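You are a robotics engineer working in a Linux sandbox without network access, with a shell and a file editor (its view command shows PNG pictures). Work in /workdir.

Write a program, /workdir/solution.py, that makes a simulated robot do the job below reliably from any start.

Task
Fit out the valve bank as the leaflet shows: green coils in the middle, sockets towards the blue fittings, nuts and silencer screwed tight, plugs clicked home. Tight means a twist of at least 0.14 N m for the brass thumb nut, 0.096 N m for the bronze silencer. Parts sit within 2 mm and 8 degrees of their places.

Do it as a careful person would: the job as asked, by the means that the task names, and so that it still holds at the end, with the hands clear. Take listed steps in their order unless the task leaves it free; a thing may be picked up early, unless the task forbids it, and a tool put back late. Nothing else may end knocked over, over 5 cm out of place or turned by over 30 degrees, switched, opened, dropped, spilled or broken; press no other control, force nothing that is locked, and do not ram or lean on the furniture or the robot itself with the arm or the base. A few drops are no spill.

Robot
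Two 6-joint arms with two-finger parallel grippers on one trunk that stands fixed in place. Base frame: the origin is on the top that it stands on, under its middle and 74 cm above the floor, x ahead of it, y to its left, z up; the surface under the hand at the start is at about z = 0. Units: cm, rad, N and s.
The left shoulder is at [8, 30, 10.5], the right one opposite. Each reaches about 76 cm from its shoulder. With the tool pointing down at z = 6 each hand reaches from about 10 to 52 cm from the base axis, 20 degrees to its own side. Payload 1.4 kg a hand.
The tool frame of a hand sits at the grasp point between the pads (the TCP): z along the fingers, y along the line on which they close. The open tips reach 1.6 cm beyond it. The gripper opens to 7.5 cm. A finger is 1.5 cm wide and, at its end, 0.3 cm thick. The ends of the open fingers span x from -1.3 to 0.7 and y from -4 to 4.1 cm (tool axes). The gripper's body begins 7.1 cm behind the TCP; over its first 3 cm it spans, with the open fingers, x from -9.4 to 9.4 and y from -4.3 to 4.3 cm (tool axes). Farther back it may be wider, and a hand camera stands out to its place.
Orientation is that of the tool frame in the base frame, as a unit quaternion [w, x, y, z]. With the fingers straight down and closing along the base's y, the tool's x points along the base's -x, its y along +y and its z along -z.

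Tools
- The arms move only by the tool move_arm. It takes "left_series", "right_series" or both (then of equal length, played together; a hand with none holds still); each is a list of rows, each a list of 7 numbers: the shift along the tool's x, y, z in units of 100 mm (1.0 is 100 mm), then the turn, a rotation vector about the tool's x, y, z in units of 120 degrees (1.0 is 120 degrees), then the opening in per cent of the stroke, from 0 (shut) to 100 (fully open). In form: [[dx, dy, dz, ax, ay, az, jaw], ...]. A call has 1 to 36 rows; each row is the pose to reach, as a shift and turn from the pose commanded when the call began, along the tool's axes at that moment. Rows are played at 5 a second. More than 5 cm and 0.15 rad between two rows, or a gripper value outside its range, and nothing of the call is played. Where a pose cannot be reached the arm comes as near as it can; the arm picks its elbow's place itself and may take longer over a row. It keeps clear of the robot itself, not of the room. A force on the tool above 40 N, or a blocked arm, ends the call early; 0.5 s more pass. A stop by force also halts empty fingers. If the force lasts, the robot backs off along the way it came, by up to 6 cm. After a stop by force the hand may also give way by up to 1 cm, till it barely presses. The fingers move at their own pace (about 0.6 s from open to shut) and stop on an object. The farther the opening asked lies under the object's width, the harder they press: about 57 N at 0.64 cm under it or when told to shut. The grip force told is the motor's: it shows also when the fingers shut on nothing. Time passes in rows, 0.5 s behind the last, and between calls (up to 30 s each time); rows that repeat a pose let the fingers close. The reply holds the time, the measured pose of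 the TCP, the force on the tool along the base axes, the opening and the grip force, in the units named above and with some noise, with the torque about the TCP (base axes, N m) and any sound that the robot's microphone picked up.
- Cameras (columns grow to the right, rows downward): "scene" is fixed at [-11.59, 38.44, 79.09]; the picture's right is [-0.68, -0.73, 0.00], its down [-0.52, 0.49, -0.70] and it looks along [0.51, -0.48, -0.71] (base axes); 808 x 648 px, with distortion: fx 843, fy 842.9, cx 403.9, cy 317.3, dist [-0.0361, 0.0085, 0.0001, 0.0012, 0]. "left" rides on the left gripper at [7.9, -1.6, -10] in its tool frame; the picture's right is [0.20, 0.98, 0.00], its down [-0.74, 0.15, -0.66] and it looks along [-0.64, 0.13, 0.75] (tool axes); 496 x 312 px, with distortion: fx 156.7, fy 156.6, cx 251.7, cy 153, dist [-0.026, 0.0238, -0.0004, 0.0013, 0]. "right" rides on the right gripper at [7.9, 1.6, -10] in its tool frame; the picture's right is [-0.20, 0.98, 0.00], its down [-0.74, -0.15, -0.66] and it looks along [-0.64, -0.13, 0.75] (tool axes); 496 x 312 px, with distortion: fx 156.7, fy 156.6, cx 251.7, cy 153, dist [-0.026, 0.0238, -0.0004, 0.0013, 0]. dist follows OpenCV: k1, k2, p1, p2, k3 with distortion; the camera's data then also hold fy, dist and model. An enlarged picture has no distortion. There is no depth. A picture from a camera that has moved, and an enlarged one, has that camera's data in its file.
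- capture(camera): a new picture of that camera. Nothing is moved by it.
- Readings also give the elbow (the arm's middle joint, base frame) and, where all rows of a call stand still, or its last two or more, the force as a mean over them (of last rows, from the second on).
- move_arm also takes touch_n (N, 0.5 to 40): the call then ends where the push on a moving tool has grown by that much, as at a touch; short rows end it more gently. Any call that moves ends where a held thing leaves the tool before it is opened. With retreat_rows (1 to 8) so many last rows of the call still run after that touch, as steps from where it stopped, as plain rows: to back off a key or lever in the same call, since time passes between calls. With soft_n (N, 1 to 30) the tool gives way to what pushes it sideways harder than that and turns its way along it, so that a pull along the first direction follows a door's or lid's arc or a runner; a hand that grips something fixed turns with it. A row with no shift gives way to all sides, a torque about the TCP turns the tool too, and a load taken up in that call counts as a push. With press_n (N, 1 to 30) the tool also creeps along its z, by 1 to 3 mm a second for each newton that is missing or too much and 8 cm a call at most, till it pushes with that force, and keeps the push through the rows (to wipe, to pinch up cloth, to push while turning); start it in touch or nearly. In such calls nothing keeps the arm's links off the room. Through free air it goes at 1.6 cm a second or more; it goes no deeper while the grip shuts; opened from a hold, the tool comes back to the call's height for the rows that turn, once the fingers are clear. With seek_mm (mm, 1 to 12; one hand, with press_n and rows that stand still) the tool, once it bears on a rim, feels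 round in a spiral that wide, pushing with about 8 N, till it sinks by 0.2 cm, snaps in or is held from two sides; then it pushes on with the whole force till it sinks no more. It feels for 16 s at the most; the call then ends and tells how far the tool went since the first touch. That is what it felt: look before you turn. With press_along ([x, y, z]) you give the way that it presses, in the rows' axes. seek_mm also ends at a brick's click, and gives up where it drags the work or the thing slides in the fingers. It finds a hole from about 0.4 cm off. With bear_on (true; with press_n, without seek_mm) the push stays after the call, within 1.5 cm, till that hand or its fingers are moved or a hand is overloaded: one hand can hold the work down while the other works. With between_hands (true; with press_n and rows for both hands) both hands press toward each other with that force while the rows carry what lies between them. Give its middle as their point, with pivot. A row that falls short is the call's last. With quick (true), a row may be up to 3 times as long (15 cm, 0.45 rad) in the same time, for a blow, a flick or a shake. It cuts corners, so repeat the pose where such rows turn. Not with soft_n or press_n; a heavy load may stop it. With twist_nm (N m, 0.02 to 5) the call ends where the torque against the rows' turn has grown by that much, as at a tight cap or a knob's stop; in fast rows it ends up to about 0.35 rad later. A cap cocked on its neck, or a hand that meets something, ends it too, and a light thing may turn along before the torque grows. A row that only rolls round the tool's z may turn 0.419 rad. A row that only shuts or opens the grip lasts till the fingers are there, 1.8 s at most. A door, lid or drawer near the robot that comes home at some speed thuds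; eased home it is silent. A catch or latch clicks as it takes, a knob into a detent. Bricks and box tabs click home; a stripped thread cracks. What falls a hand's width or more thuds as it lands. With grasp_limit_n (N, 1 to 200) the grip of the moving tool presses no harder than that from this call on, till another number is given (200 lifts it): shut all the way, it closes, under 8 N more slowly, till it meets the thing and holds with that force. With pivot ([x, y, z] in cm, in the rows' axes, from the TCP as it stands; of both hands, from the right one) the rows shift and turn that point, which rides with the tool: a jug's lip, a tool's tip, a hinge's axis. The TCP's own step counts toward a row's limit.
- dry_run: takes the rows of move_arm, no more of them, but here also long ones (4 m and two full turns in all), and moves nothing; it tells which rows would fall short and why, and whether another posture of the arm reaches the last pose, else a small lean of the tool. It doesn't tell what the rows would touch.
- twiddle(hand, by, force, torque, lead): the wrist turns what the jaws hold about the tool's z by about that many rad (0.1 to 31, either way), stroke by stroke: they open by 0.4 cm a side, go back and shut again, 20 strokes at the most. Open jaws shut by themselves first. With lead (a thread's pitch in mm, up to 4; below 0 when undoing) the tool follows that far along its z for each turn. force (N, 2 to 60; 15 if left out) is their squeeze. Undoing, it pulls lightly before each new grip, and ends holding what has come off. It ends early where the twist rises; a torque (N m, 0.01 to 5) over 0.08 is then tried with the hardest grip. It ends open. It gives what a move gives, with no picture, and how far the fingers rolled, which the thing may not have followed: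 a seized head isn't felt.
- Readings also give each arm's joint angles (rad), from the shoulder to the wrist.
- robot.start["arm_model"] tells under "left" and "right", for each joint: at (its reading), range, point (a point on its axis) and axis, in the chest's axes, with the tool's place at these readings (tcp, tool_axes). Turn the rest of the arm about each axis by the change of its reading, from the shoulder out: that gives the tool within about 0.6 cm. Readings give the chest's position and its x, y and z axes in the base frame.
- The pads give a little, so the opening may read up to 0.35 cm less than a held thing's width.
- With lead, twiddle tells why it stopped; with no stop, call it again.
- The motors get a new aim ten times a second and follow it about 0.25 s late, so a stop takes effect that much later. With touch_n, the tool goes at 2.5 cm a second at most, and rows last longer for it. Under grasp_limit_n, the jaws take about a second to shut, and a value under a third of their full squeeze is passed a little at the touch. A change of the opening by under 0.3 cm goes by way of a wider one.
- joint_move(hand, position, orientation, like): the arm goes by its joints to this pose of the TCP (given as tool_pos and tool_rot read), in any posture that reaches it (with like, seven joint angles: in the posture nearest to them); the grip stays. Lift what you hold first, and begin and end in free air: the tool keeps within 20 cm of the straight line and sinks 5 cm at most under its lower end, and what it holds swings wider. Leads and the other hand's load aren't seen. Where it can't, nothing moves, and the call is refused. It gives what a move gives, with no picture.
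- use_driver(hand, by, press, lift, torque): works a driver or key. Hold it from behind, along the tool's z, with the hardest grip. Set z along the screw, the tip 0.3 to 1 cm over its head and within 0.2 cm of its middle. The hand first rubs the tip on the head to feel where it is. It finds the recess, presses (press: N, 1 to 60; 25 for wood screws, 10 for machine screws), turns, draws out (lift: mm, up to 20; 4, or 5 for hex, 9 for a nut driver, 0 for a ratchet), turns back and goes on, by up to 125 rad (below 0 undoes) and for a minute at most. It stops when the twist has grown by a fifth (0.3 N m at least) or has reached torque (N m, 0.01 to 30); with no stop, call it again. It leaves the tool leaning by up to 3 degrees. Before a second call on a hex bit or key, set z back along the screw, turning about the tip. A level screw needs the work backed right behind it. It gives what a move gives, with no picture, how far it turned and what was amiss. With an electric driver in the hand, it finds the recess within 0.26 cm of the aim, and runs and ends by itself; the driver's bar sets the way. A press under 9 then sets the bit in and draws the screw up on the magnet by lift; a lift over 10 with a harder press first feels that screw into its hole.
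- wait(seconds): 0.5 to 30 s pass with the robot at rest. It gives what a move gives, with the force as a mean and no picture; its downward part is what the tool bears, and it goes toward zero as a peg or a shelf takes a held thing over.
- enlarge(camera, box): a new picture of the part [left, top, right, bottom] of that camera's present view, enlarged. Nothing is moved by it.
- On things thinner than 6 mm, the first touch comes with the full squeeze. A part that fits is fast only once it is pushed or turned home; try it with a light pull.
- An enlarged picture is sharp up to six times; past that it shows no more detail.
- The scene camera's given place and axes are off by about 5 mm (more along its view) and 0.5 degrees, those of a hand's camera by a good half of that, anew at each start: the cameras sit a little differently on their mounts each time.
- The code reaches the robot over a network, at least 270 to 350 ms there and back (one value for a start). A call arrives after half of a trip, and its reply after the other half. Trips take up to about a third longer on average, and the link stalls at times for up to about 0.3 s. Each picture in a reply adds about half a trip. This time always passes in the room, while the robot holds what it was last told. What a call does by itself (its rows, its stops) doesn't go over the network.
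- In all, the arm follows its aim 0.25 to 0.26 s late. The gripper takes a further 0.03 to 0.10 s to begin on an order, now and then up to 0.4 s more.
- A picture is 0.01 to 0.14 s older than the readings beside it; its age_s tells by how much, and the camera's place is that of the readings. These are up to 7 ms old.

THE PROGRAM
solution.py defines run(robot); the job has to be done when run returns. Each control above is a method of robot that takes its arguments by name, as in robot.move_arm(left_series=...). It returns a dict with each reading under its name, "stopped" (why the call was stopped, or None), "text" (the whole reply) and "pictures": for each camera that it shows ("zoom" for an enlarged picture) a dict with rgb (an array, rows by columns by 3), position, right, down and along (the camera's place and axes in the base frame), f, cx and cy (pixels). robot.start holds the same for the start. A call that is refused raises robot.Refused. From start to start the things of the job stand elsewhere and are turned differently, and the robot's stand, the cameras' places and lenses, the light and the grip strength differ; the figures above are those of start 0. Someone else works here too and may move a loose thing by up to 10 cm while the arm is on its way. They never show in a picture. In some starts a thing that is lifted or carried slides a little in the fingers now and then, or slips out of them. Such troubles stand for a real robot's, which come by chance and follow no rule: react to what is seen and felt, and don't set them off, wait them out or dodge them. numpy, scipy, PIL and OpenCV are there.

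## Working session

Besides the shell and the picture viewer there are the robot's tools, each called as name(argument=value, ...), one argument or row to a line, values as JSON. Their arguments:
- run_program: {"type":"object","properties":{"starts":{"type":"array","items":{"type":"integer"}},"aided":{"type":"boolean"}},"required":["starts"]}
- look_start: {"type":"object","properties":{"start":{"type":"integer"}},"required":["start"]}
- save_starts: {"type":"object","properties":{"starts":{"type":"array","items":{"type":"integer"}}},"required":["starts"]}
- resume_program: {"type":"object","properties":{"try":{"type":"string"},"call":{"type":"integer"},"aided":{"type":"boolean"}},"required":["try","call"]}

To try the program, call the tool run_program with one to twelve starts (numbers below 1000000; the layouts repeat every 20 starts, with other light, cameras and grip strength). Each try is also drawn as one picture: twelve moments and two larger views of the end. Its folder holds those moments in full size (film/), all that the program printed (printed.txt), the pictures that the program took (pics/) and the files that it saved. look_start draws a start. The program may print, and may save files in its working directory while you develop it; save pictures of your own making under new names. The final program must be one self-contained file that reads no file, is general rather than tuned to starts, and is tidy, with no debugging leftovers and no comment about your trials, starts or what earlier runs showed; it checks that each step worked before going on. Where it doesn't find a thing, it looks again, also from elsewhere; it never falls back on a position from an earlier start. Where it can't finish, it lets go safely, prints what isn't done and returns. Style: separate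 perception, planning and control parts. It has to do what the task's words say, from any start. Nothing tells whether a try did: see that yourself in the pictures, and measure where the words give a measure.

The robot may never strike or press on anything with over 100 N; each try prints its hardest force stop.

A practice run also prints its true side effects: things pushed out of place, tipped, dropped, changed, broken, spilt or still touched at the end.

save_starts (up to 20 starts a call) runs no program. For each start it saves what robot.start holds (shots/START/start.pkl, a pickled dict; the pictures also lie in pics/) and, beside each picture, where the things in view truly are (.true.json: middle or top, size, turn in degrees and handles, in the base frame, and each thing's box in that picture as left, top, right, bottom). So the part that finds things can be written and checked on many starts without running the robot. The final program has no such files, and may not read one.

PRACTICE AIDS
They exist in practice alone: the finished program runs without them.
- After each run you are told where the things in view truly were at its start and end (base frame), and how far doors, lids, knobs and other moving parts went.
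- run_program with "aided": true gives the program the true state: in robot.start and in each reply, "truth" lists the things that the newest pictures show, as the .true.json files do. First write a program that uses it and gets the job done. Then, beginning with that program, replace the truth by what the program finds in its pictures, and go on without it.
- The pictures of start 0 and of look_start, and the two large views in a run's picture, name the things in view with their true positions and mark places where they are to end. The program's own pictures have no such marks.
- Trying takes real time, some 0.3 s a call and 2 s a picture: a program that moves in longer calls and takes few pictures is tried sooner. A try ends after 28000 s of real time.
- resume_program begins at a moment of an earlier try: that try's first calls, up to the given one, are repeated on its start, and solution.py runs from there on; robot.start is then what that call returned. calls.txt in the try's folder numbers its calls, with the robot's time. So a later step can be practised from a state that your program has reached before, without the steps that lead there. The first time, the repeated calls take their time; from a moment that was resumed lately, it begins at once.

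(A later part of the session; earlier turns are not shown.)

```bash
cd /workdir/dev; cat p6_plan.py p7_control.py
```

```text
# ======================================================================================================================
# Planning
# ======================================================================================================================

FINGERTIP = 1.587
JAW_PLAY = 1.1      # how much wider than a part the jaws open round it
HOVER = 3.0         # how far above a grasp or a setting-down the hand stops to look
DOWN = np.diag([-1.0, 1.0, -1.0, 1.0])


def stamp(heights, shape, frame):
    """Raises a height map to the top of each solid of a shape."""
    for corners, _, _ in shape.solids:
        corners = apply(frame, corners)
        cells = cv2.convexHull(np.round(((corners[:, :2] - MAP_CORNER) / CELL - 0.5)[:, ::-1] * 8).astype(np.int32))
        np.maximum(heights, cv2.fillConvexPoly(np.zeros_like(heights), cells, float(corners[:, 2].max()), shift=3), heights)
    return heights


BOARD_HEIGHTS = stamp(np.zeros(MAP_SIZE, np.float32), BOARD_SHAPE, shift())


@functools.lru_cache(maxsize=None)
def hand_points(width):
    """Points over the gripper, in the tool frame, with all that its fingers sweep as they open round this width."""
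    points = []
    for side in (-1, 1):
        sections = np.array(finger_sections(width, side))
        sections[:, 2:, 1] += side * JAW_PLAY / 2
        for level, count in ((0, 3), (0.25, 3), (0.55, 4), (1, 4), (1.3, 4), (1.65, 4), (2, 4)):
            lower = min(int(level), 1)
            section = sections[lower] + (level - lower) * (sections[lower + 1] - sections[lower])
            points += [*np.linspace(section[2], section[3], count), *section[:2]]
    points += [(x, y, -7.1) for x in np.linspace(-9.4, 0.6, 5) for y in np.linspace(-4.3, 4.3, 4)]
    points += [(x, y, z) for x, z in ((4, -8), (7.5, -8.8), (10.2, -9.2), (10.2, -12.5), (-9.4, -10)) for y in (-3, 0, 3)]
    return np.array(points)


WRIST_POINTS = np.array([(x, y, z) for x in (-9.5, -5, 4) for y in (-3.3, 3.3) for z in (-3.3, 3.3)])


class Terrain:
    """The heights of all that a hand must keep clear of, grown by three margins, and those of the cloth."""

    MARGINS = ((0.2, 0.03, 25.0), (0.6, 0.08, 0.5), (1.6, 0.16, 0.12))     # sideways, upward per cm from the tips, cost

    def __init__(self, scene, without=None):
        self.heights = BOARD_HEIGHTS.copy()
        behind, along, _ = np.moveaxis(apply(inverse(scene.leaflet), MAP), -1, 0)
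        sheet = (behind > -0.2) & ((np.abs(along) < 21.6) | (not scene.leaflet_found))
        self.heights[sheet] = np.minimum((behind[sheet] + 0.4) / np.tan(27 * DEG), 27)
        for place, radius, height in scene.posts:
            self.heights[np.linalg.norm(MAP[..., :2] - place[:2], axis=-1) < radius] = height
        for part in scene.loose + scene.fitted:
            if part is not without:
                stamp(self.heights, part.kind.shape, part.frame)
        self.levels = [cv2.dilate(self.heights, disc(margin)) for margin, _, _ in self.MARGINS]
        self.cloth = scene.heap()

    @staticmethod
    def cells(points):
        cells = np.clip(((points[..., :2] - MAP_CORNER) / CELL).astype(np.int32), 0, MAP_SIZE - 1)
        return cells[..., 0] * MAP_SIZE[1] + cells[..., 1]

    def crowding(self, linkage, tools, joints, points):
        """The cost of how near the hand comes to things, for each of these tool poses."""
        wrists = tools @ shift(*-linkage.tip) @ axis_spins(2, -joints[:, 5])
        lever = np.r_[np.linalg.norm(points - FINGERTIP * Z, axis=1), [20] * len(WRIST_POINTS)]
        points = np.concatenate([carry(tools, points), carry(wrists, WRIST_POINTS)], axis=1)
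        cells, cost = self.cells(points), 0
        for level, (_, slope, weight) in zip(self.levels, self.MARGINS):
            cost = cost + weight * np.clip((level.take(cells) + 0.1 + slope * lever - points[..., 2]).max(axis=1), 0, 1.5)
        return cost + 0.4 * np.maximum((self.cloth.take(cells) + 0.5 - points[..., 2]).max(axis=1), 0)

    def spots(self, radius, count=20):
        """Places, well spread, where a flat and free patch of this radius lies."""
        flat = cv2.dilate(self.heights, disc(radius)) - cv2.erode(self.heights, disc(radius)) < 0.05
        free = flat & (np.abs(self.heights - ground(MAP)) < 0.05) & (cv2.dilate(self.cloth, disc(radius + 2)) < 0)
        free &= (MAP[..., 0] > -17) & (MAP[..., 0] < 15) & (np.abs(MAP[..., 1]) < 27)
        places = (MAP + self.heights[..., None] * Z)[::2, ::2][free[::2, ::2]]
        distances, spots = np.linalg.norm(places - (-12, 0, 0), axis=1) * -1 + 1e3, []
        for _ in range(min(count, len(places))):
            spots.append(places[distances.argmax()])
            distances = np.minimum(distances, np.linalg.norm((places - spots[-1]) * (1, 1, 4), axis=1))
        return spots


class Grasp:
    """A pose of the tool in a part's frame, the part's width there, and what such a grasp costs."""

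    def __init__(self, frame, width, cost=0.0):
        self.frame, self.width, self.cost = frame, width, cost


@functools.lru_cache(maxsize=None)
def grasps_of(kind):
    grasps = []
    for closing, width, point, stands in kind.holds:
        for sign, angle, (rank, (depth, offset)) in itertools.product((1, -1)[:1 + (kind.folds == 1)],
                                                                     np.arange(0, 360, 15) * DEG, enumerate(stands)):
            frame = pose(swing(Y, sign * closing) @ turn(Y * angle), point) @ shift(offset, 0, depth - FINGERTIP)
            if kind.shape.distance(apply(frame, hand_points(width + 0.3))).min() > 0.05:
                grasps.append(Grasp(frame, width, 0.12 * rank))
    return grasps


class Options:
    """Ways to hold a part at given placements. Each placement has a number, shared by those that look alike."""

    def __init__(self, grasps, rotations, places, numbers, steepest):
        frames = np.array([grasp.frame for grasp in grasps])
        axes = np.einsum("pi,gij->pgj", rotations[:, 2, :3], frames[:, :3, :3])
        level = np.abs(axes[..., 1])
        turned, self.grasp = np.nonzero((level <= max(level.min() + 0.06, 0.06)) & (-axes[..., 2] > np.cos(steepest)))
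        self.number = (numbers[turned] + (numbers.max() + 1) * np.arange(len(places))[:, None]).ravel()
        self.placement = np.concatenate([shift(*place) @ rotations[turned] for place in places])
        self.grasp = np.tile(self.grasp, len(places))
        self.tool = self.placement @ frames[self.grasp]
        self.width = np.array([grasp.width for grasp in grasps])[self.grasp]
        self.bias = np.array([grasp.cost for grasp in grasps])[self.grasp] + 0.5 * (1 + self.tool[:, 2, 2])

    def costs(self, arm, terrain, rise, sweep=(0.0,)):
        """What each way costs for an arm that comes down to it from `rise` above and may roll to these angles."""
        calibration, linkage = arm.calibration, arm.linkage
        costs = np.full(len(self.tool), np.inf)
        for width in np.unique(self.width):
            rows = np.flatnonzero(self.width == width)
            for rows in np.array_split(rows, 1 + len(rows) // 4000):
                room = calibration.room(calibration.rough_joints(shift(z=rise) @ self.tool[rows]))
                rows, room, crowding = rows[room > 0.03], room[room > 0.03], 0
                for roll in sweep:
                    tools = self.tool[rows] @ spin(Z * roll)
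                    joints = calibration.rough_joints(tools)
                    room = np.minimum(room, calibration.room(joints))
                    crowding = np.maximum(crowding, terrain.crowding(linkage, tools, joints, hand_points(width)))
                costs[rows] = np.where(room > 0.03, self.bias[rows] + crowding + 2 * np.maximum(0.15 - room, 0), np.inf)
        for tool in arm.failures:
            costs[np.abs(self.tool - tool)[:, :3].reshape(-1, 12).max(axis=1) < 0.6] += 3
        return costs


def least(count, groups, values):
    result = np.full(count, np.inf)
    np.minimum.at(result, groups, values)
    return result


class Route:
    """The cheapest ways to bring one part to its seat: at once, or by setting it down and taking it anew."""

    RISKS = {(NUT, 1): 1.5, (SILENCER, 0): 0.8, (PLUG, 0): 0.1}

    def __init__(self, arms, scene, part, step):
        self.arms, self.part, self.kind, self.step = arms, part, part.kind, step
        self.terrain, self.grasps = Terrain(scene, part), grasps_of(part.kind)
        self.rests, self.spots, self.values = None, None, None
        seats = self.seats(self.grasps)
        self.onward = {arm: least(len(self.grasps), seats.grasp, self.seat_costs(seats, arm)) for arm in arms}

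    def seats(self, grasps):
        return Options(grasps, self.step.seat @ self.kind.copies, [0 * Z], np.zeros(self.kind.folds, int),
                       6 * DEG if self.step.torque else 35 * DEG)

    def seat_costs(self, seats, arm):
        sweep = (0, -50 * DEG, 50 * DEG) if self.step.torque else (0,)
        facing = 0.1 * (1 + seats.tool[:, 0, 0])
        return seats.costs(arm, self.terrain, self.step.depth + 0.6, sweep) + 3 * (1 + seats.tool[:, 2, 2]) + facing

    def stops(self, grasps):
        options = Options(grasps, self.rests[0], self.spots, self.rests[1], 50 * DEG)
        options.bias += self.rests[2][options.number % (self.rests[1].max() + 1)] / 2
        return options

    def allow_stops(self):
        """Works out what it costs to go on from each pose in which the part could be set down."""
        kind, rotations, numbers, risks = self.kind, [], [], []
        lying = self.part.frame[2, 2] < 0.9
        for index, up in enumerate(kind.rests[:3 if kind.folds == 1 else 2] if lying else kind.rests[:1]):
            for rotation in kind.turned_up(up, 15 * DEG):
                frame = pose(rotation, -rotation @ kind.shape.middle)
                frame = shift(z=-apply(frame, kind.shape.corners)[:, 2].min()) @ frame
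                rotations += list(frame @ kind.copies)
                numbers += [len(risks)] * kind.folds
                risks.append(self.RISKS.get((kind, index), 0.0))
        self.rests = np.array(rotations), np.array(numbers), np.array(risks)
        self.spots = self.terrain.spots(kind.shape.radius + 0.3)
        stops = self.stops(self.grasps)
        costs = {arm: stops.costs(arm, self.terrain, HOVER) for arm in self.arms}
        for _ in range(3):
            self.values = np.min([least(len(risks) * len(self.spots), stops.number,
                                        1 + costs[arm] + self.onward[arm][stops.grasp]) for arm in self.arms], axis=0)
            for arm in self.arms:
                detour = least(len(self.grasps), stops.grasp, costs[arm] + self.values[stops.number])
                self.onward[arm] = np.minimum(self.onward[arm], detour)

    def pick(self, frame, preferred=None):
        """The cost, the arm and the grasp with which to take the part from this pose."""
        options = Options(self.grasps, frame @ self.kind.copies, [0 * Z], np.zeros(self.kind.folds, int), 50 * DEG)
        costs = {arm: options.costs(arm, self.terrain, HOVER) for arm in self.arms}
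        if preferred:
            arm, tool = preferred
            costs[arm] = costs[arm] - 0.3 * (np.sum(options.tool[:, :3, :3] * tool[:3, :3], axis=(1, 2)) > 2.96)
        while True:
            totals = np.array([costs[arm] + self.onward[arm][options.grasp] for arm in self.arms])
            if self.values is not None or totals.min(initial=np.inf) < 1.6:
                break
            self.allow_stops()
        if not np.isfinite(totals).any():
            return np.inf, None, None
        side, best = np.unravel_index(totals.argmin(), totals.shape)
        return totals.min(), self.arms[side], Grasp(inverse(frame) @ options.tool[best], options.width[best])

    def place(self, arm):
        """The pose to which the arm should bring the part that it holds, and whether that is its seat."""
        frame, kind = arm.held.frame, self.kind
        across = spin(Z * (heading(frame[1, :3]) - np.pi / 2)) if kind.folds > 4 else shift()
        grasps = [Grasp(inverse(frame @ across), round(arm.width, 1))]
        seats = self.seats(grasps)
        costs = self.seat_costs(seats, arm)
        if self.values is None and costs.min(initial=np.inf) > 1.6:
            self.allow_stops()
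        if self.values is not None:
            stops = self.stops(grasps)
            distances = np.linalg.norm(stops.tool[:, :3, 3] - arm.tool[:3, 3], axis=1)
            totals = stops.costs(arm, self.terrain, HOVER) + np.minimum(self.values[stops.number], 50) + 0.004 * distances
            if totals.min(initial=np.inf) < costs.min(initial=np.inf):
                return stops.placement[totals.argmin()] @ inverse(across), False
        return (seats.placement[costs.argmin()] @ inverse(across), True) if np.isfinite(costs).any() else (None, False)


def within_reach(arm, tool):
    """The joints for a tool pose, pitched outward or drawn inward as little as the arm's reach demands."""
    out = unit((tool[:3, 3] - apply(arm.calibration.base, arm.linkage.foot)) * (1, 1, 0))
    changes = sorted(itertools.product(np.arange(0, 50, 2), np.arange(0, 20, 2)), key=lambda one: one[0] + 4 * one[1])
    joints = arm.calibration.rough_joints(np.array([
        nudge(tool, np.r_[-inward * out, np.cross(out, Z) * pitch * DEG]) for pitch, inward in changes]))
    room = arm.calibration.room(joints)
    return np.clip(joints[np.minimum(room, 0.03).argmax()], arm.linkage.low + 0.02, arm.linkage.high - 0.02)


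def spaced(linkage, waypoints, step):
    """Joint angles along a path, eased at its ends, of which none is more than `step` rows from the one before."""
    fine = np.vstack([np.linspace(a, b, 12, endpoint=False) for a, b in zip(waypoints, waypoints[1:])] + [waypoints[-1]])
    tools = linkage.tool(fine)
    turns = np.arccos(np.clip((np.sum(tools[1:, :3, :3] * tools[:-1, :3, :3], axis=(1, 2)) - 1) / 2, -1, 1))
    shifts = np.linalg.norm(np.diff(tools[:, :3, 3], axis=0), axis=1)
    run = np.r_[0, np.cumsum(np.maximum(turns / 0.14, shifts / 4.0) + 1e-9)]
    rows = np.arange(int(np.ceil(run[-1] / step)) + 2)
    paces = np.minimum(np.minimum(rows + 1, len(rows) - rows) / 3, 1)
    return np.array([np.interp(np.cumsum(paces) / paces.sum() * run[-1], run, angles) for angles in fine.T]).T


def plan_path(arm, terrain, goal):
    """Waypoints from where the arm is to these joints: up, across at a height that clears everything, and down."""
    calibration, linkage, start = arm.calibration, arm.linkage, arm.joints
    ends = calibration.tool(start), calibration.tool(goal)
    points = hand_points(round(max(arm.width, arm.opening) - JAW_PLAY / 2, 1))
    if arm.held:
        points = np.vstack([points, apply(arm.held.frame, arm.held.kind.shape.corners[::2])])
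    best = np.inf, None
    for height, back in itertools.product((0, 7, 10, 12.5, 15, 19, 23), (0, 7)):
        up, down = ([within_reach(arm, shift(-back * share ** 2, 0, share * max(height - end[2, 3], 0)) @ end)
                     for share in (0.25, 0.5, 1) if height > end[2, 3] or back] for end in ends)
        waypoints = [start, *up, *down[::-1], goal]
        joints = spaced(linkage, waypoints, 0.35)
        tools = calibration.rough_tools(joints)
        crowding = terrain.crowding(linkage, tools, joints, points)
        away = np.min([np.linalg.norm(carry(tools, points[::20]) - apply(end, points[::20]), axis=2).max(axis=1)
                       for end in ends], axis=0)
        lowered = terrain.crowding(linkage, shift(z=-1.2) @ tools, joints, points) * (away > 3)
        best = min(best, (4 * crowding.max() + min(lowered.max(), 10) + 0.004 * len(joints), waypoints), key=lambda one: one[0])
    return best[1]


def stroke_range(arm, terrain, tool, width):
    """The widest range of angles through which a hand can turn about its own z at this pose."""
    angles = np.arange(-150, 151, 5) * DEG
    tools = tool @ axis_spins(2, angles)
    joints = arm.calibration.rough_joints(tools)
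    crowding = terrain.crowding(arm.linkage, tools, joints, hand_points(width))
    free = (arm.calibration.room(joints) > 0.05) & (crowding < crowding.min() + 0.5)
    runs = [list(run) for inside, run in itertools.groupby(range(len(angles)), free.__getitem__) if inside]
    widest = max(runs, key=len, default=[len(angles) // 2])
    return angles[widest[0]], angles[widest[-1]]


def tool_for(target, held, near):
    """The tool pose close to `near` that brings the held part to the target, or to a pose that looks the same."""
    now = near @ held.frame
    if held.kind.folds > 4:
        target = pose(swing(now[:3, 2], target[:3, 2]) @ now[:3, :3], target[:3, 3])
    else:
        target = max(target @ held.kind.copies, key=lambda copy: np.sum(copy[:3, :3] * now[:3, :3]))
    return target @ inverse(held.frame)


def free_tool(arm, terrain, radius):
    """An upright tool pose near the present one, with the fingertips on a free patch of this radius."""
    tools = np.array([shift(*spot + FINGERTIP * Z) @ spin(Z * yaw) @ DOWN for spot in terrain.spots(radius, 40)
                      for yaw in np.arange(-90, 91, 30) * DEG])
    above = shift(z=1.5) @ tools
    joints = arm.calibration.rough_joints(above)
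    costs = terrain.crowding(arm.linkage, above, joints, hand_points(round(arm.width, 1)))
    costs += 0.02 * np.linalg.norm(tools[:, :3, 3] - arm.tool[:3, 3], axis=1) + 100 * (arm.calibration.room(joints) < 0.1)
    return tools[costs.argmin()]


# ======================================================================================================================
# Control
# ======================================================================================================================

FULL_OPENING = 7.5
SHAKE = np.outer([1, -0.7, 0.45, -0.25, 0], [0.015, 0.015, -0.015, 0.025, 0.025, 0.025])


class Setback(Exception):
    """A move did not go as planned; the job goes on from what is seen next."""


class Arm:
    """One arm: its readings, the pose that it was last told, and the part that it holds."""

    def __init__(self, robot, side, base, scene):
        self.robot, self.side = robot, side
        self.linkage = Linkage(robot.start, side)
        self.calibration = Calibration(self.linkage, base)
        self.take(robot.start)
        self.aim, self.opening = self.read, FULL_OPENING
        self.held, self.failures, self.parked, self.snapped = None, [], False, False
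        self.eye = Eye(robot, self, scene)

    def take(self, reply):
        w, x, y, z = reply[f"{self.side}_tool_rot"]
        self.read = pose(Rotation.from_quat([x, y, z, w]).as_matrix(), reply[f"{self.side}_tool_pos"])
        self.width, self.posture = reply[f"{self.side}_gripper_width"], reply[f"{self.side}_joint angles"]
        if any(sound in str(reply.get("heard")) for sound in ("snap", "click")):
            self.snapped = True
        return reply

    @property
    def joints(self):
        return self.linkage.solve(self.read)

    @property
    def tool(self):
        return self.calibration.tool(self.joints)

    def anchor(self):
        """Tells the arm to be where it is, so that the pose from which its rows count is known."""
        self.aim = self.read
        x, y, z, w = map(float, Rotation.from_matrix(self.read[:3, :3]).as_quat())
        with contextlib.suppress(self.robot.Refused):
            self.take(self.robot.joint_move(hand=self.side, position=self.read[:3, 3].tolist(), orientation=[w, x, y, z],
                                            like=list(self.posture)))

    def play(self, aims, **options):
        """Sends the tool through these poses, given as the readings have them."""
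        jaw = float(np.clip(100 * self.opening / FULL_OPENING, 0, 100))
        rows = [[*map(float, step[:3, 3] / 10), *map(float, turn_vector(step[:3, :3]) / (120 * DEG)), jaw]
                for step in inverse(self.aim) @ np.asarray(aims)]
        reply = self.take(self.robot.move_arm(**{f"{self.side}_series": rows}, **options))
        self.aim, self.parked = aims[-1], False
        if reply["stopped"] or "press_n" in options or norm(gap(aims[-1], self.read)[:3]) > 2:
            self.anchor()
        return reply

    def follow(self, waypoints, pace=1.0, shake=0.0):
        """Moves along a path of joint angles. A fading shake at its end frees the joints from their friction."""
        joints = spaced(self.linkage, [self.linkage.solve(self.aim), *waypoints], pace)
        aims = self.linkage.tool(np.vstack([joints, joints[-1] + shake * SHAKE]) if shake else joints)
        for chunk in np.array_split(aims, 1 + (len(aims) - 1) // 36):
            reply = self.play(chunk)
            if reply["stopped"] or norm(gap(chunk[-1], self.read)[:3]) > 2:
                raise Setback(f"the {self.side} arm did not get there: {reply['stopped'] or 'it fell short'}")

    def go(self, tool, pace=0.5, shake=0.0):
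        self.follow([self.calibration.joints(tool)], pace, shake)

    def rise(self, height):
        tool = self.tool
        self.follow([within_reach(self, shift(z=share * height) @ tool) for share in (0.3, 0.6, 1)], 0.3)

    def trim(self, tool, tolerance, shake=0.0):
        """Moves on, against the joints' friction, till the tool is near this pose."""
        for _ in range(3):
            miss = gap(tool, self.tool)
            if norm(miss[:3]) < tolerance and norm(miss[3:]) < 12 * tolerance * DEG:
                break
            start = self.joints if shake else self.linkage.solve(self.aim)
            self.follow([start + self.calibration.joints(tool) - self.joints], 0.5, shake)

    def open(self, opening):
        self.opening = opening
        self.play([self.aim])

    def shut(self, force=200):
        self.opening = 0
        self.play([self.aim], grasp_limit_n=force)

    def roll(self, axis, tool, end, rate, **options):
        """Turns a tool pose clockwise about the z of a frame, from where the hand is to this angle.

        Returns whether the turn was stopped on the way.
        """
        start = wrap(heading(tool[:3, 0]) - heading(self.calibration.tool(self.linkage.solve(self.aim))[:3, 0]))
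        paces = np.r_[0.3, 0.7, np.ones(int(abs(end - start) / rate)), 0.7, 0.3]
        tools = axis @ axis_spins(2, -start - (end - start) * np.cumsum(paces) / paces.sum()) @ inverse(axis) @ tool
        joints = np.array([self.calibration.joints(one) for one in tools])
        return bool(self.play(self.linkage.tool(joints), quick=True, **options)["stopped"])

    def press(self, force, rows, **options):
        self.play([self.aim] * rows, press_n=force, **options)

    def holds_fast(self):
        """Whether a light pull leaves the held part where it is."""
        before = self.tool
        for pull in (0.9, 1.6):
            self.go(shift(z=pull) @ before, 0.1)
            risen = self.tool[2, 3] - before[2, 3]
            if not 0.12 < risen < 0.45:
                break
        self.go(before, 0.1)
        return risen < 0.35
```

```bash
cd /workdir/dev; cat p8_job.py
```

```text
class Step:
    """A step of the leaflet: a kind of part, its seat, and how far it goes down from the seat's mouth.

    `catch` is the height over the seat at which a thread or a latch takes the part. A screwed part also has the
    twist to give it (N m), and the height over its seat at which the fingertips turn it.
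    """

    def __init__(self, name, kind, seat, depth, catch=0.0, torque=0.0, tips=0.0):
        self.name, self.kind, self.seat, self.depth = name, kind, seat, depth
        self.catch, self.torque, self.tips = catch, torque, tips


STEPS = ([Step(f"coil {number}", kind, stem, STEM_HEIGHT) for number, (kind, stem)
          in enumerate(zip((BLACK_COIL, GREEN_COIL, GREEN_COIL, BLACK_COIL), STEMS), 1)]
         + [Step(f"nut {number}", NUT, stem @ shift(z=COIL_HEIGHT), STEM_HEIGHT - COIL_HEIGHT, 0.73, 0.24, 0.42)
            for number, stem in enumerate(STEMS, 1)]
         + [Step(f"plug {number}", PLUG, stem @ SOCKET, 0.8, 0.2) for number, stem in enumerate(STEMS, 1)]
         + [Step("silencer", SILENCER, PORT @ shift(z=-0.8), 0.8, 0.55, 0.17, 2.45)])
LOOKALIKES = [[BLACK_COIL], [GREEN_COIL], [PLUG], [NUT, SILENCER]]
SURVEY_VIEWS = [(-4, 12, 17, 0), (9, 15, 16, 0), (7, 27, 19, 0), (-12, 19, 17, 0)]
SEARCH_VIEWS = [(-8, 4, 14, 0), (12, 8, 12, -50), (14, 22, 12, -80), (14, 22, 12, 60), (-2, 8, 14, -80), (-10, 14, 14, -90),
                (-10, 24, 14, 70), (3, 27, 20, 70), (-16, 22, 12, 0), (20, 25, 12, 0)]
PATIENCE = 12       # setbacks in one step after which the job is given up
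EMPTY = 0.8         # jaws that close farther than this hold nothing


class Job:
    def __init__(self, robot):
        self.robot, self.scene = robot, Scene()
        width, height = np.shape(robot.start["pictures"]["scene"]["rgb"])[1::-1]
        site, _ = find_board(*read_picture(robot.enlarge(camera="scene", box=[0, 0, width, height])))
        self.arms = [Arm(robot, side, inverse(site), self.scene) for side in ("left", "right")]
        self.place_posts(inverse(site))
        self.leaflet_poses = np.array([shift(x, y) @ spin(Z * yaw * DEG) for x in np.arange(20, 30, 0.3)
                                       for y in np.arange(-22, 22, 0.6) for yaw in np.arange(-6, 6.1, 1.5)])
        self.leaflet_votes = np.zeros(len(self.leaflet_poses))
        self.route, self.tries = None, 0    # the plan for the part in hand, and how often it was offered to its seat
        self.started = None                 # the arm and the part that it has left on the present step's seat
        self.done = []

    def place_posts(self, base):
        self.scene.posts = [(apply(base, (0, 0, 0)), 6.5, 60)]
        self.scene.posts += [(apply(base, arm.linkage.foot), 5.5, 13) for arm in self.arms]

    # ---- Moving about

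    def travel(self, arm, goal, shake=0.0):
        for other in self.arms:
            if other is not arm:
                self.park(other)
        arm.follow(plan_path(arm, Terrain(self.scene), goal)[1:], shake=shake)

    def park(self, arm):
        if not arm.parked:
            outward = spin(Z * np.sign(arm.linkage.foot[1]) * 25 * DEG)
            rest = arm.calibration.base @ shift(*arm.linkage.foot[:2]) @ outward @ shift(27, 0, 22) @ DOWN
            arm.follow(plan_path(arm, Terrain(self.scene), within_reach(arm, rest))[1:])
            arm.parked = True

    # ---- Finding the parts

    def missing(self, kind):
        parts = self.scene.loose + self.scene.fitted + [arm.held for arm in self.arms if arm.held]
        return kind.count - sum(part.kind is kind for part in parts)

    def take_stock(self, eye, keep=None):
        """Drops the parts that the newest wide picture no longer shows, and adds those that it shows anew."""
        scene = self.scene
        if not eye.located:
            return
        scene.loose = [part for part in scene.loose if part is keep or not eye.is_gone(part)]
        for kinds in LOOKALIKES:
            for place in eye.strays(kinds)[:6]:
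                if any(self.missing(kind) > 0 for kind in kinds):
                    part = eye.closeup(kinds, place)
                    if part.sure and all(norm(part.middle - other.middle) > 1.2 for other in scene.loose + scene.fitted):
                        scene.loose.append(part)

    def view_from(self, arm, x, y, z, yaw):
        side = np.sign(arm.linkage.foot[1])
        self.travel(arm, within_reach(arm, shift(x, side * y, z) @ spin(Z * side * yaw * DEG) @ DOWN))

    def survey(self):
        for arm in self.arms:
            arm.anchor()
        for arm in self.arms:
            for number, view in enumerate(SURVEY_VIEWS):
                arm.opening = 3.0 if number % 2 else FULL_OPENING
                self.view_from(arm, *view)
                if number < 2:
                    arm.eye.find_mount()
                arm.eye.look()
                arm.eye.map_mat()
                self.leaflet_votes += arm.eye.leaflet_evidence(self.leaflet_poses)
                self.scene.leaflet = self.leaflet_poses[self.leaflet_votes.argmax()]
                self.place_posts(nudge(arm.calibration.base, arm.calibration.values[18:24]))
                self.take_stock(arm.eye)
        self.scene.leaflet_found = True

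    def search(self, kind):
        """Looks from one place after another till no part of this kind is missing."""
        for arm in sorted(self.arms, key=lambda arm: arm.parked):
            for view in SURVEY_VIEWS + SEARCH_VIEWS:
                if self.missing(kind) <= 0:
                    return
                arm.opening = FULL_OPENING
                self.view_from(arm, *view)
                arm.eye.look()
                self.take_stock(arm.eye)

    # ---- Taking a part

    def fetch(self, step):
        """Takes up the part for this step that is easiest to bring to its seat."""
        if not any(part.kind is step.kind for part in self.scene.loose):
            self.search(step.kind)
        routes = [Route(self.arms, self.scene, part, step) for part in self.scene.loose if part.kind is step.kind]
        choices = [(*route.pick(route.part.frame), route) for route in routes]
        _, arm, grasp, self.route = min(choices, key=lambda choice: choice[0], default=(None,) * 4)
        if arm is None:
            raise Setback(f"no {step.kind.name} is found that a hand can take")
        self.tries = 0
        self.pick(self.route.part, *self.approach(self.route, arm, grasp))

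    def approach(self, route, arm, grasp):
        """Brings a hand over a part and looks at it closely. Returns the arm and the grasp once the two agree."""
        part = route.part
        for _ in range(4):
            tool = part.frame @ grasp.frame
            arm.opening = grasp.width + JAW_PLAY
            arm.failures.append(tool)
            self.travel(arm, within_reach(arm, shift(z=HOVER) @ tool), shake=1)
            picture, = arm.eye.look((part.middle, part.kind.shape.radius + 1.3))
            seen = arm.eye.closeup([part.kind], part.middle, picture, part)
            if not seen.likely:
                self.scene.loose.remove(part)
                raise Setback(f"the {part.kind.name} is not where it was")
            arm.failures.pop()
            part.frame, looked = seen.frame, arm
            self.take_stock(arm.eye, part)
            route.terrain = Terrain(self.scene, part)
            _, arm, grasp = route.pick(part.frame, (arm, tool))
            if arm is None:
                raise Setback(f"no hand can take the {part.kind.name}")
            change = gap(part.frame @ grasp.frame, tool)
            if arm is looked and norm(change[:3]) < 1.0 and norm(change[3:]) < 12 * DEG:
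                return arm, grasp
        raise Setback(f"the {part.kind.name} looks different each time")

    def pick(self, part, arm, grasp):
        tool = part.frame @ grasp.frame
        arm.opening = grasp.width + JAW_PLAY
        arm.failures.append(tool)
        arm.follow([arm.calibration.joints(shift(z=height) @ tool) for height in (HOVER - 0.6, 1.2, 0.2)], 0.3)
        arm.trim(tool, 0.12)
        miss = (inverse(tool) @ arm.tool)[:3, 3]
        arm.shut()
        self.scene.loose.remove(part)
        arm.held = Part(part.kind, shift(-miss[0], 0, -miss[2]) @ inverse(grasp.frame))
        arm.rise(HOVER)
        self.check_held(arm)
        arm.failures.pop()

    def check_held(self, arm, picture=None):
        seen = arm.eye.held_part(picture) if arm.width > EMPTY else None
        if not (seen and seen.likely):
            arm.held.support = 0.0
            raise Setback(f"the {arm.held.kind.name} is not in the hand as it should be")
        arm.held = seen

    # ---- Bringing it to its seat

    def deliver(self, arm, step):
        """Brings the held part to its seat, or to a place from which a better hold can be had."""
        target, at_seat = self.route.place(arm) if arm.held.likely and self.tries < 3 else (None, False)
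        if target is None:
            self.put_aside(arm)
        elif not at_seat:
            self.set_down(arm, target)
        else:
            self.tries += 1
            arm.snapped = False
            self.insert(arm, step, target)
            if step.torque:
                self.start_thread(arm, step)
            elif step.catch:
                self.click(arm, step)
            self.leave(arm, step)

    def line_up(self, arm, target, height, tolerance):
        """Brings the held part to this height above a target, by what the hand's camera sees of both."""
        planned = tool = target @ inverse(arm.held.frame)
        self.travel(arm, within_reach(arm, shift(z=height + 0.5) @ tool), shake=1)
        for _ in range(3):
            self.look_at_held(arm, target)
            tool = tool_for(target, arm.held, tool)
            if norm(gap(tool, planned)[:3]) > 0.6 or norm(gap(tool, planned)[3:]) > 7 * DEG:
                raise Setback(f"the {arm.held.kind.name} has moved in the fingers")
            miss = gap(shift(z=height) @ tool, arm.tool)
            arm.trim(shift(z=height) @ tool, tolerance, shake=1)
            if norm(miss[:2]) < 0.3 and norm(miss[3:]) < 1.5 * DEG:
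                break
        return tool

    def look_at_held(self, arm, target):
        """Finds anew where the hand and its part are; returns that part's height over the target."""
        pictures = arm.eye.look((apply(arm.tool, arm.held.middle), arm.held.kind.shape.radius + 0.6), (target[:3, 3], 6))
        self.check_held(arm, pictures[0])
        return (arm.tool @ arm.held.frame)[2, 3] - target[2, 3]

    def let_go(self, arm):
        part = Part(arm.held.kind, arm.tool @ arm.held.frame)
        arm.held = None
        arm.open(min(arm.width + JAW_PLAY, FULL_OPENING))
        return part

    def set_down(self, arm, target):
        tool = self.line_up(arm, target, 0.8, 0.2)
        arm.go(shift(z=-0.15) @ tool, 0.1)
        self.scene.loose.append(self.let_go(arm))
        arm.rise(HOVER)

    def put_aside(self, arm):
        """Lowers whatever the hand holds on to a free patch till it touches, and lets go."""
        reach = arm.held.kind.shape.radius
        tool = free_tool(arm, Terrain(self.scene), reach + 1)
        self.travel(arm, within_reach(arm, shift(z=2 * reach) @ tool))
        for height in np.arange(2 * reach - 0.4, -0.7, -0.4):
            arm.go(shift(z=height) @ tool, 0.1)
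            if arm.tool[2, 3] > tool[2, 3] + height + 0.4:
                break
        self.let_go(arm)
        arm.rise(HOVER + 1)
        arm.eye.look()
        self.take_stock(arm.eye)

    def insert(self, arm, step, target):
        """Lowers the held part into its seat as far as it goes unforced, and feels for the way where it meets a rim."""
        tool = self.line_up(arm, target, step.depth + 0.3, 0.08)
        for attempt in range(3):
            height = arm.tool[2, 3] - tool[2, 3]
            for level in np.linspace(height, step.catch - 0.25, 2 + int(height - step.catch))[1:]:
                arm.go(shift(z=level) @ tool, 0.12)
                if arm.tool[2, 3] - tool[2, 3] > level + 0.7:
                    break
            if self.look_at_held(arm, target) < step.catch + 0.16:
                return
            arm.press(8, 3, seek_mm=3 + attempt)
            if self.look_at_held(arm, target) < step.catch + 0.2:
                return
            tool = tool_for(target, arm.held, tool)
            if arm.tool[2, 3] - tool[2, 3] > step.depth - 0.2:
                arm.rise(0.6)
                arm.trim(shift(z=step.depth + 0.3) @ tool, 0.08, shake=1)
        raise Setback(f"the {step.kind.name} does not go into its seat")

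    def click(self, arm, step):
        for force in (10, 16, 24):
            if not arm.snapped:
                arm.press(force, 8)
        if not (arm.snapped or arm.holds_fast()):
            raise Setback(f"the {step.kind.name} has not clicked")

    def start_thread(self, arm, step):
        tool = shift(z=-0.3) @ arm.tool
        last = stroke_range(arm, Terrain(self.scene), tool, round(arm.width, 1))[1]
        arm.roll(step.seat, tool, min(last, 1.5), 0.14, twist_nm=step.torque)
        if not arm.holds_fast():
            raise Setback(f"the thread of the {step.kind.name} has not caught")

    def leave(self, arm, step):
        self.let_go(arm)
        self.started = arm, Part(step.kind, step.seat)
        self.scene.fitted.append(self.started[1])

    # ---- Making it fast

    def screw(self, arm, step, part):
        """Turns a part on its thread, stroke by stroke, till it bears the twist."""
        width = part.kind.holds[0][1]
        tool = step.seat @ shift(z=step.tips + FINGERTIP) @ DOWN
        first, last = stroke_range(arm, Terrain(self.scene, part), tool, width)
        middle = (first + last) / 2
        arm.opening = width + 1.4
        if norm(gap(tool, arm.tool)[:3]) > 1.5:
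            self.travel(arm, within_reach(arm, shift(z=2) @ tool @ spin(Z * middle)), shake=1)
            arm.eye.look()
            arm.go(tool @ spin(Z * middle), 0.2)
        for _ in range(int(70 / max(last - first, 1))):
            if self.stroke(arm, step, tool, first, last, 40, 0.28, 0.6 * step.torque):
                if self.stroke(arm, step, tool, middle - 0.4, middle + 0.5, 200, 0.05, step.torque):
                    return True
            if arm.gripped < EMPTY:
                break
        return False

    def stroke(self, arm, step, tool, first, last, squeeze, rate, twist):
        """Goes back with open jaws, grips, turns and opens. Returns whether the twist stopped the turn."""
        opening = arm.opening
        arm.roll(step.seat, shift(z=0.1) @ tool, first, 0.28)
        arm.eye.look()
        arm.shut(squeeze)
        arm.gripped = arm.width
        stopped = arm.width > EMPTY and arm.roll(step.seat, tool, last, rate, twist_nm=twist)
        arm.open(opening)
        return stopped

    def secure(self, step):
        """Tightens the part that was left on the seat, if it is screwed, and looks whether it sits as it should."""
        arm, part = self.started
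        tight = not step.torque or self.screw(arm, step, part)
        arm.rise(2.5)
        seen = arm.eye.seated_part(part)
        if seen.likely and tight and abs(gap(seen.frame, step.seat)[2]) < 0.2:
            self.started = None
            self.done.append(step)
            return
        if not (seen.likely and step.torque):
            self.started = None
            self.scene.fitted.remove(part)
            self.scene.loose += [seen] if seen.likely else []
        raise Setback(f"the {step.kind.name} does not sit as it should")

    # ---- The whole job

    def recover(self, step):
        """Brings the working hand out of contact after a setback, and looks where things are now."""
        for arm in self.arms:
            if arm.parked:
                continue
            if arm.held and arm.width < EMPTY:
                arm.held = None
            elif arm.held and norm((arm.tool @ arm.held.frame - step.seat)[:3, 3]) < step.depth and arm.holds_fast():
                self.leave(arm, step)
            elif not arm.held and arm.opening == 0:
                arm.open(min(arm.width + JAW_PLAY, FULL_OPENING))
            arm.rise(float(np.clip(13 - arm.tool[2, 3], 0.5, 5)))
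            if not arm.held:
                arm.open(FULL_OPENING)
            arm.eye.look()
            self.take_stock(arm.eye)
            if arm.held:
                self.check_held(arm)

    def advance(self, step):
        """Does the next thing that this step needs."""
        carriers = [arm for arm in self.arms if arm.held]
        if not self.scene.leaflet_found:
            self.survey()
        elif self.started:
            self.secure(step)
        elif carriers:
            self.deliver(carriers[0], step)
        else:
            self.fetch(step)

    def complete(self, step):
        """Works at a step till it is done or patience runs out."""
        setbacks = 0
        for _ in range(4 * PATIENCE):
            try:
                self.advance(step)
            except (Setback, self.robot.Refused) as setback:
                print(f"{step.name}: {setback}")
                setbacks += 1
                with contextlib.suppress(Setback, self.robot.Refused):
                    self.recover(step)
            if step in self.done or setbacks > PATIENCE:
                break
        return step in self.done

    def withdraw(self):
        """Puts down what a hand still holds, and takes both hands away from the work."""
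        for arm in sorted(self.arms, key=lambda arm: arm.parked):
            with contextlib.suppress(Setback, self.robot.Refused):
                if arm.held:
                    self.put_aside(arm)
                self.park(arm)


def run(robot):
    job = Job(robot)
    for step in STEPS:
        if not job.complete(step):
            break
    job.withdraw()
    left = [step.name for step in STEPS if step not in job.done]
    print(f"Not done: {', '.join(left)}." if left else "The valve bank is fitted out.")
```

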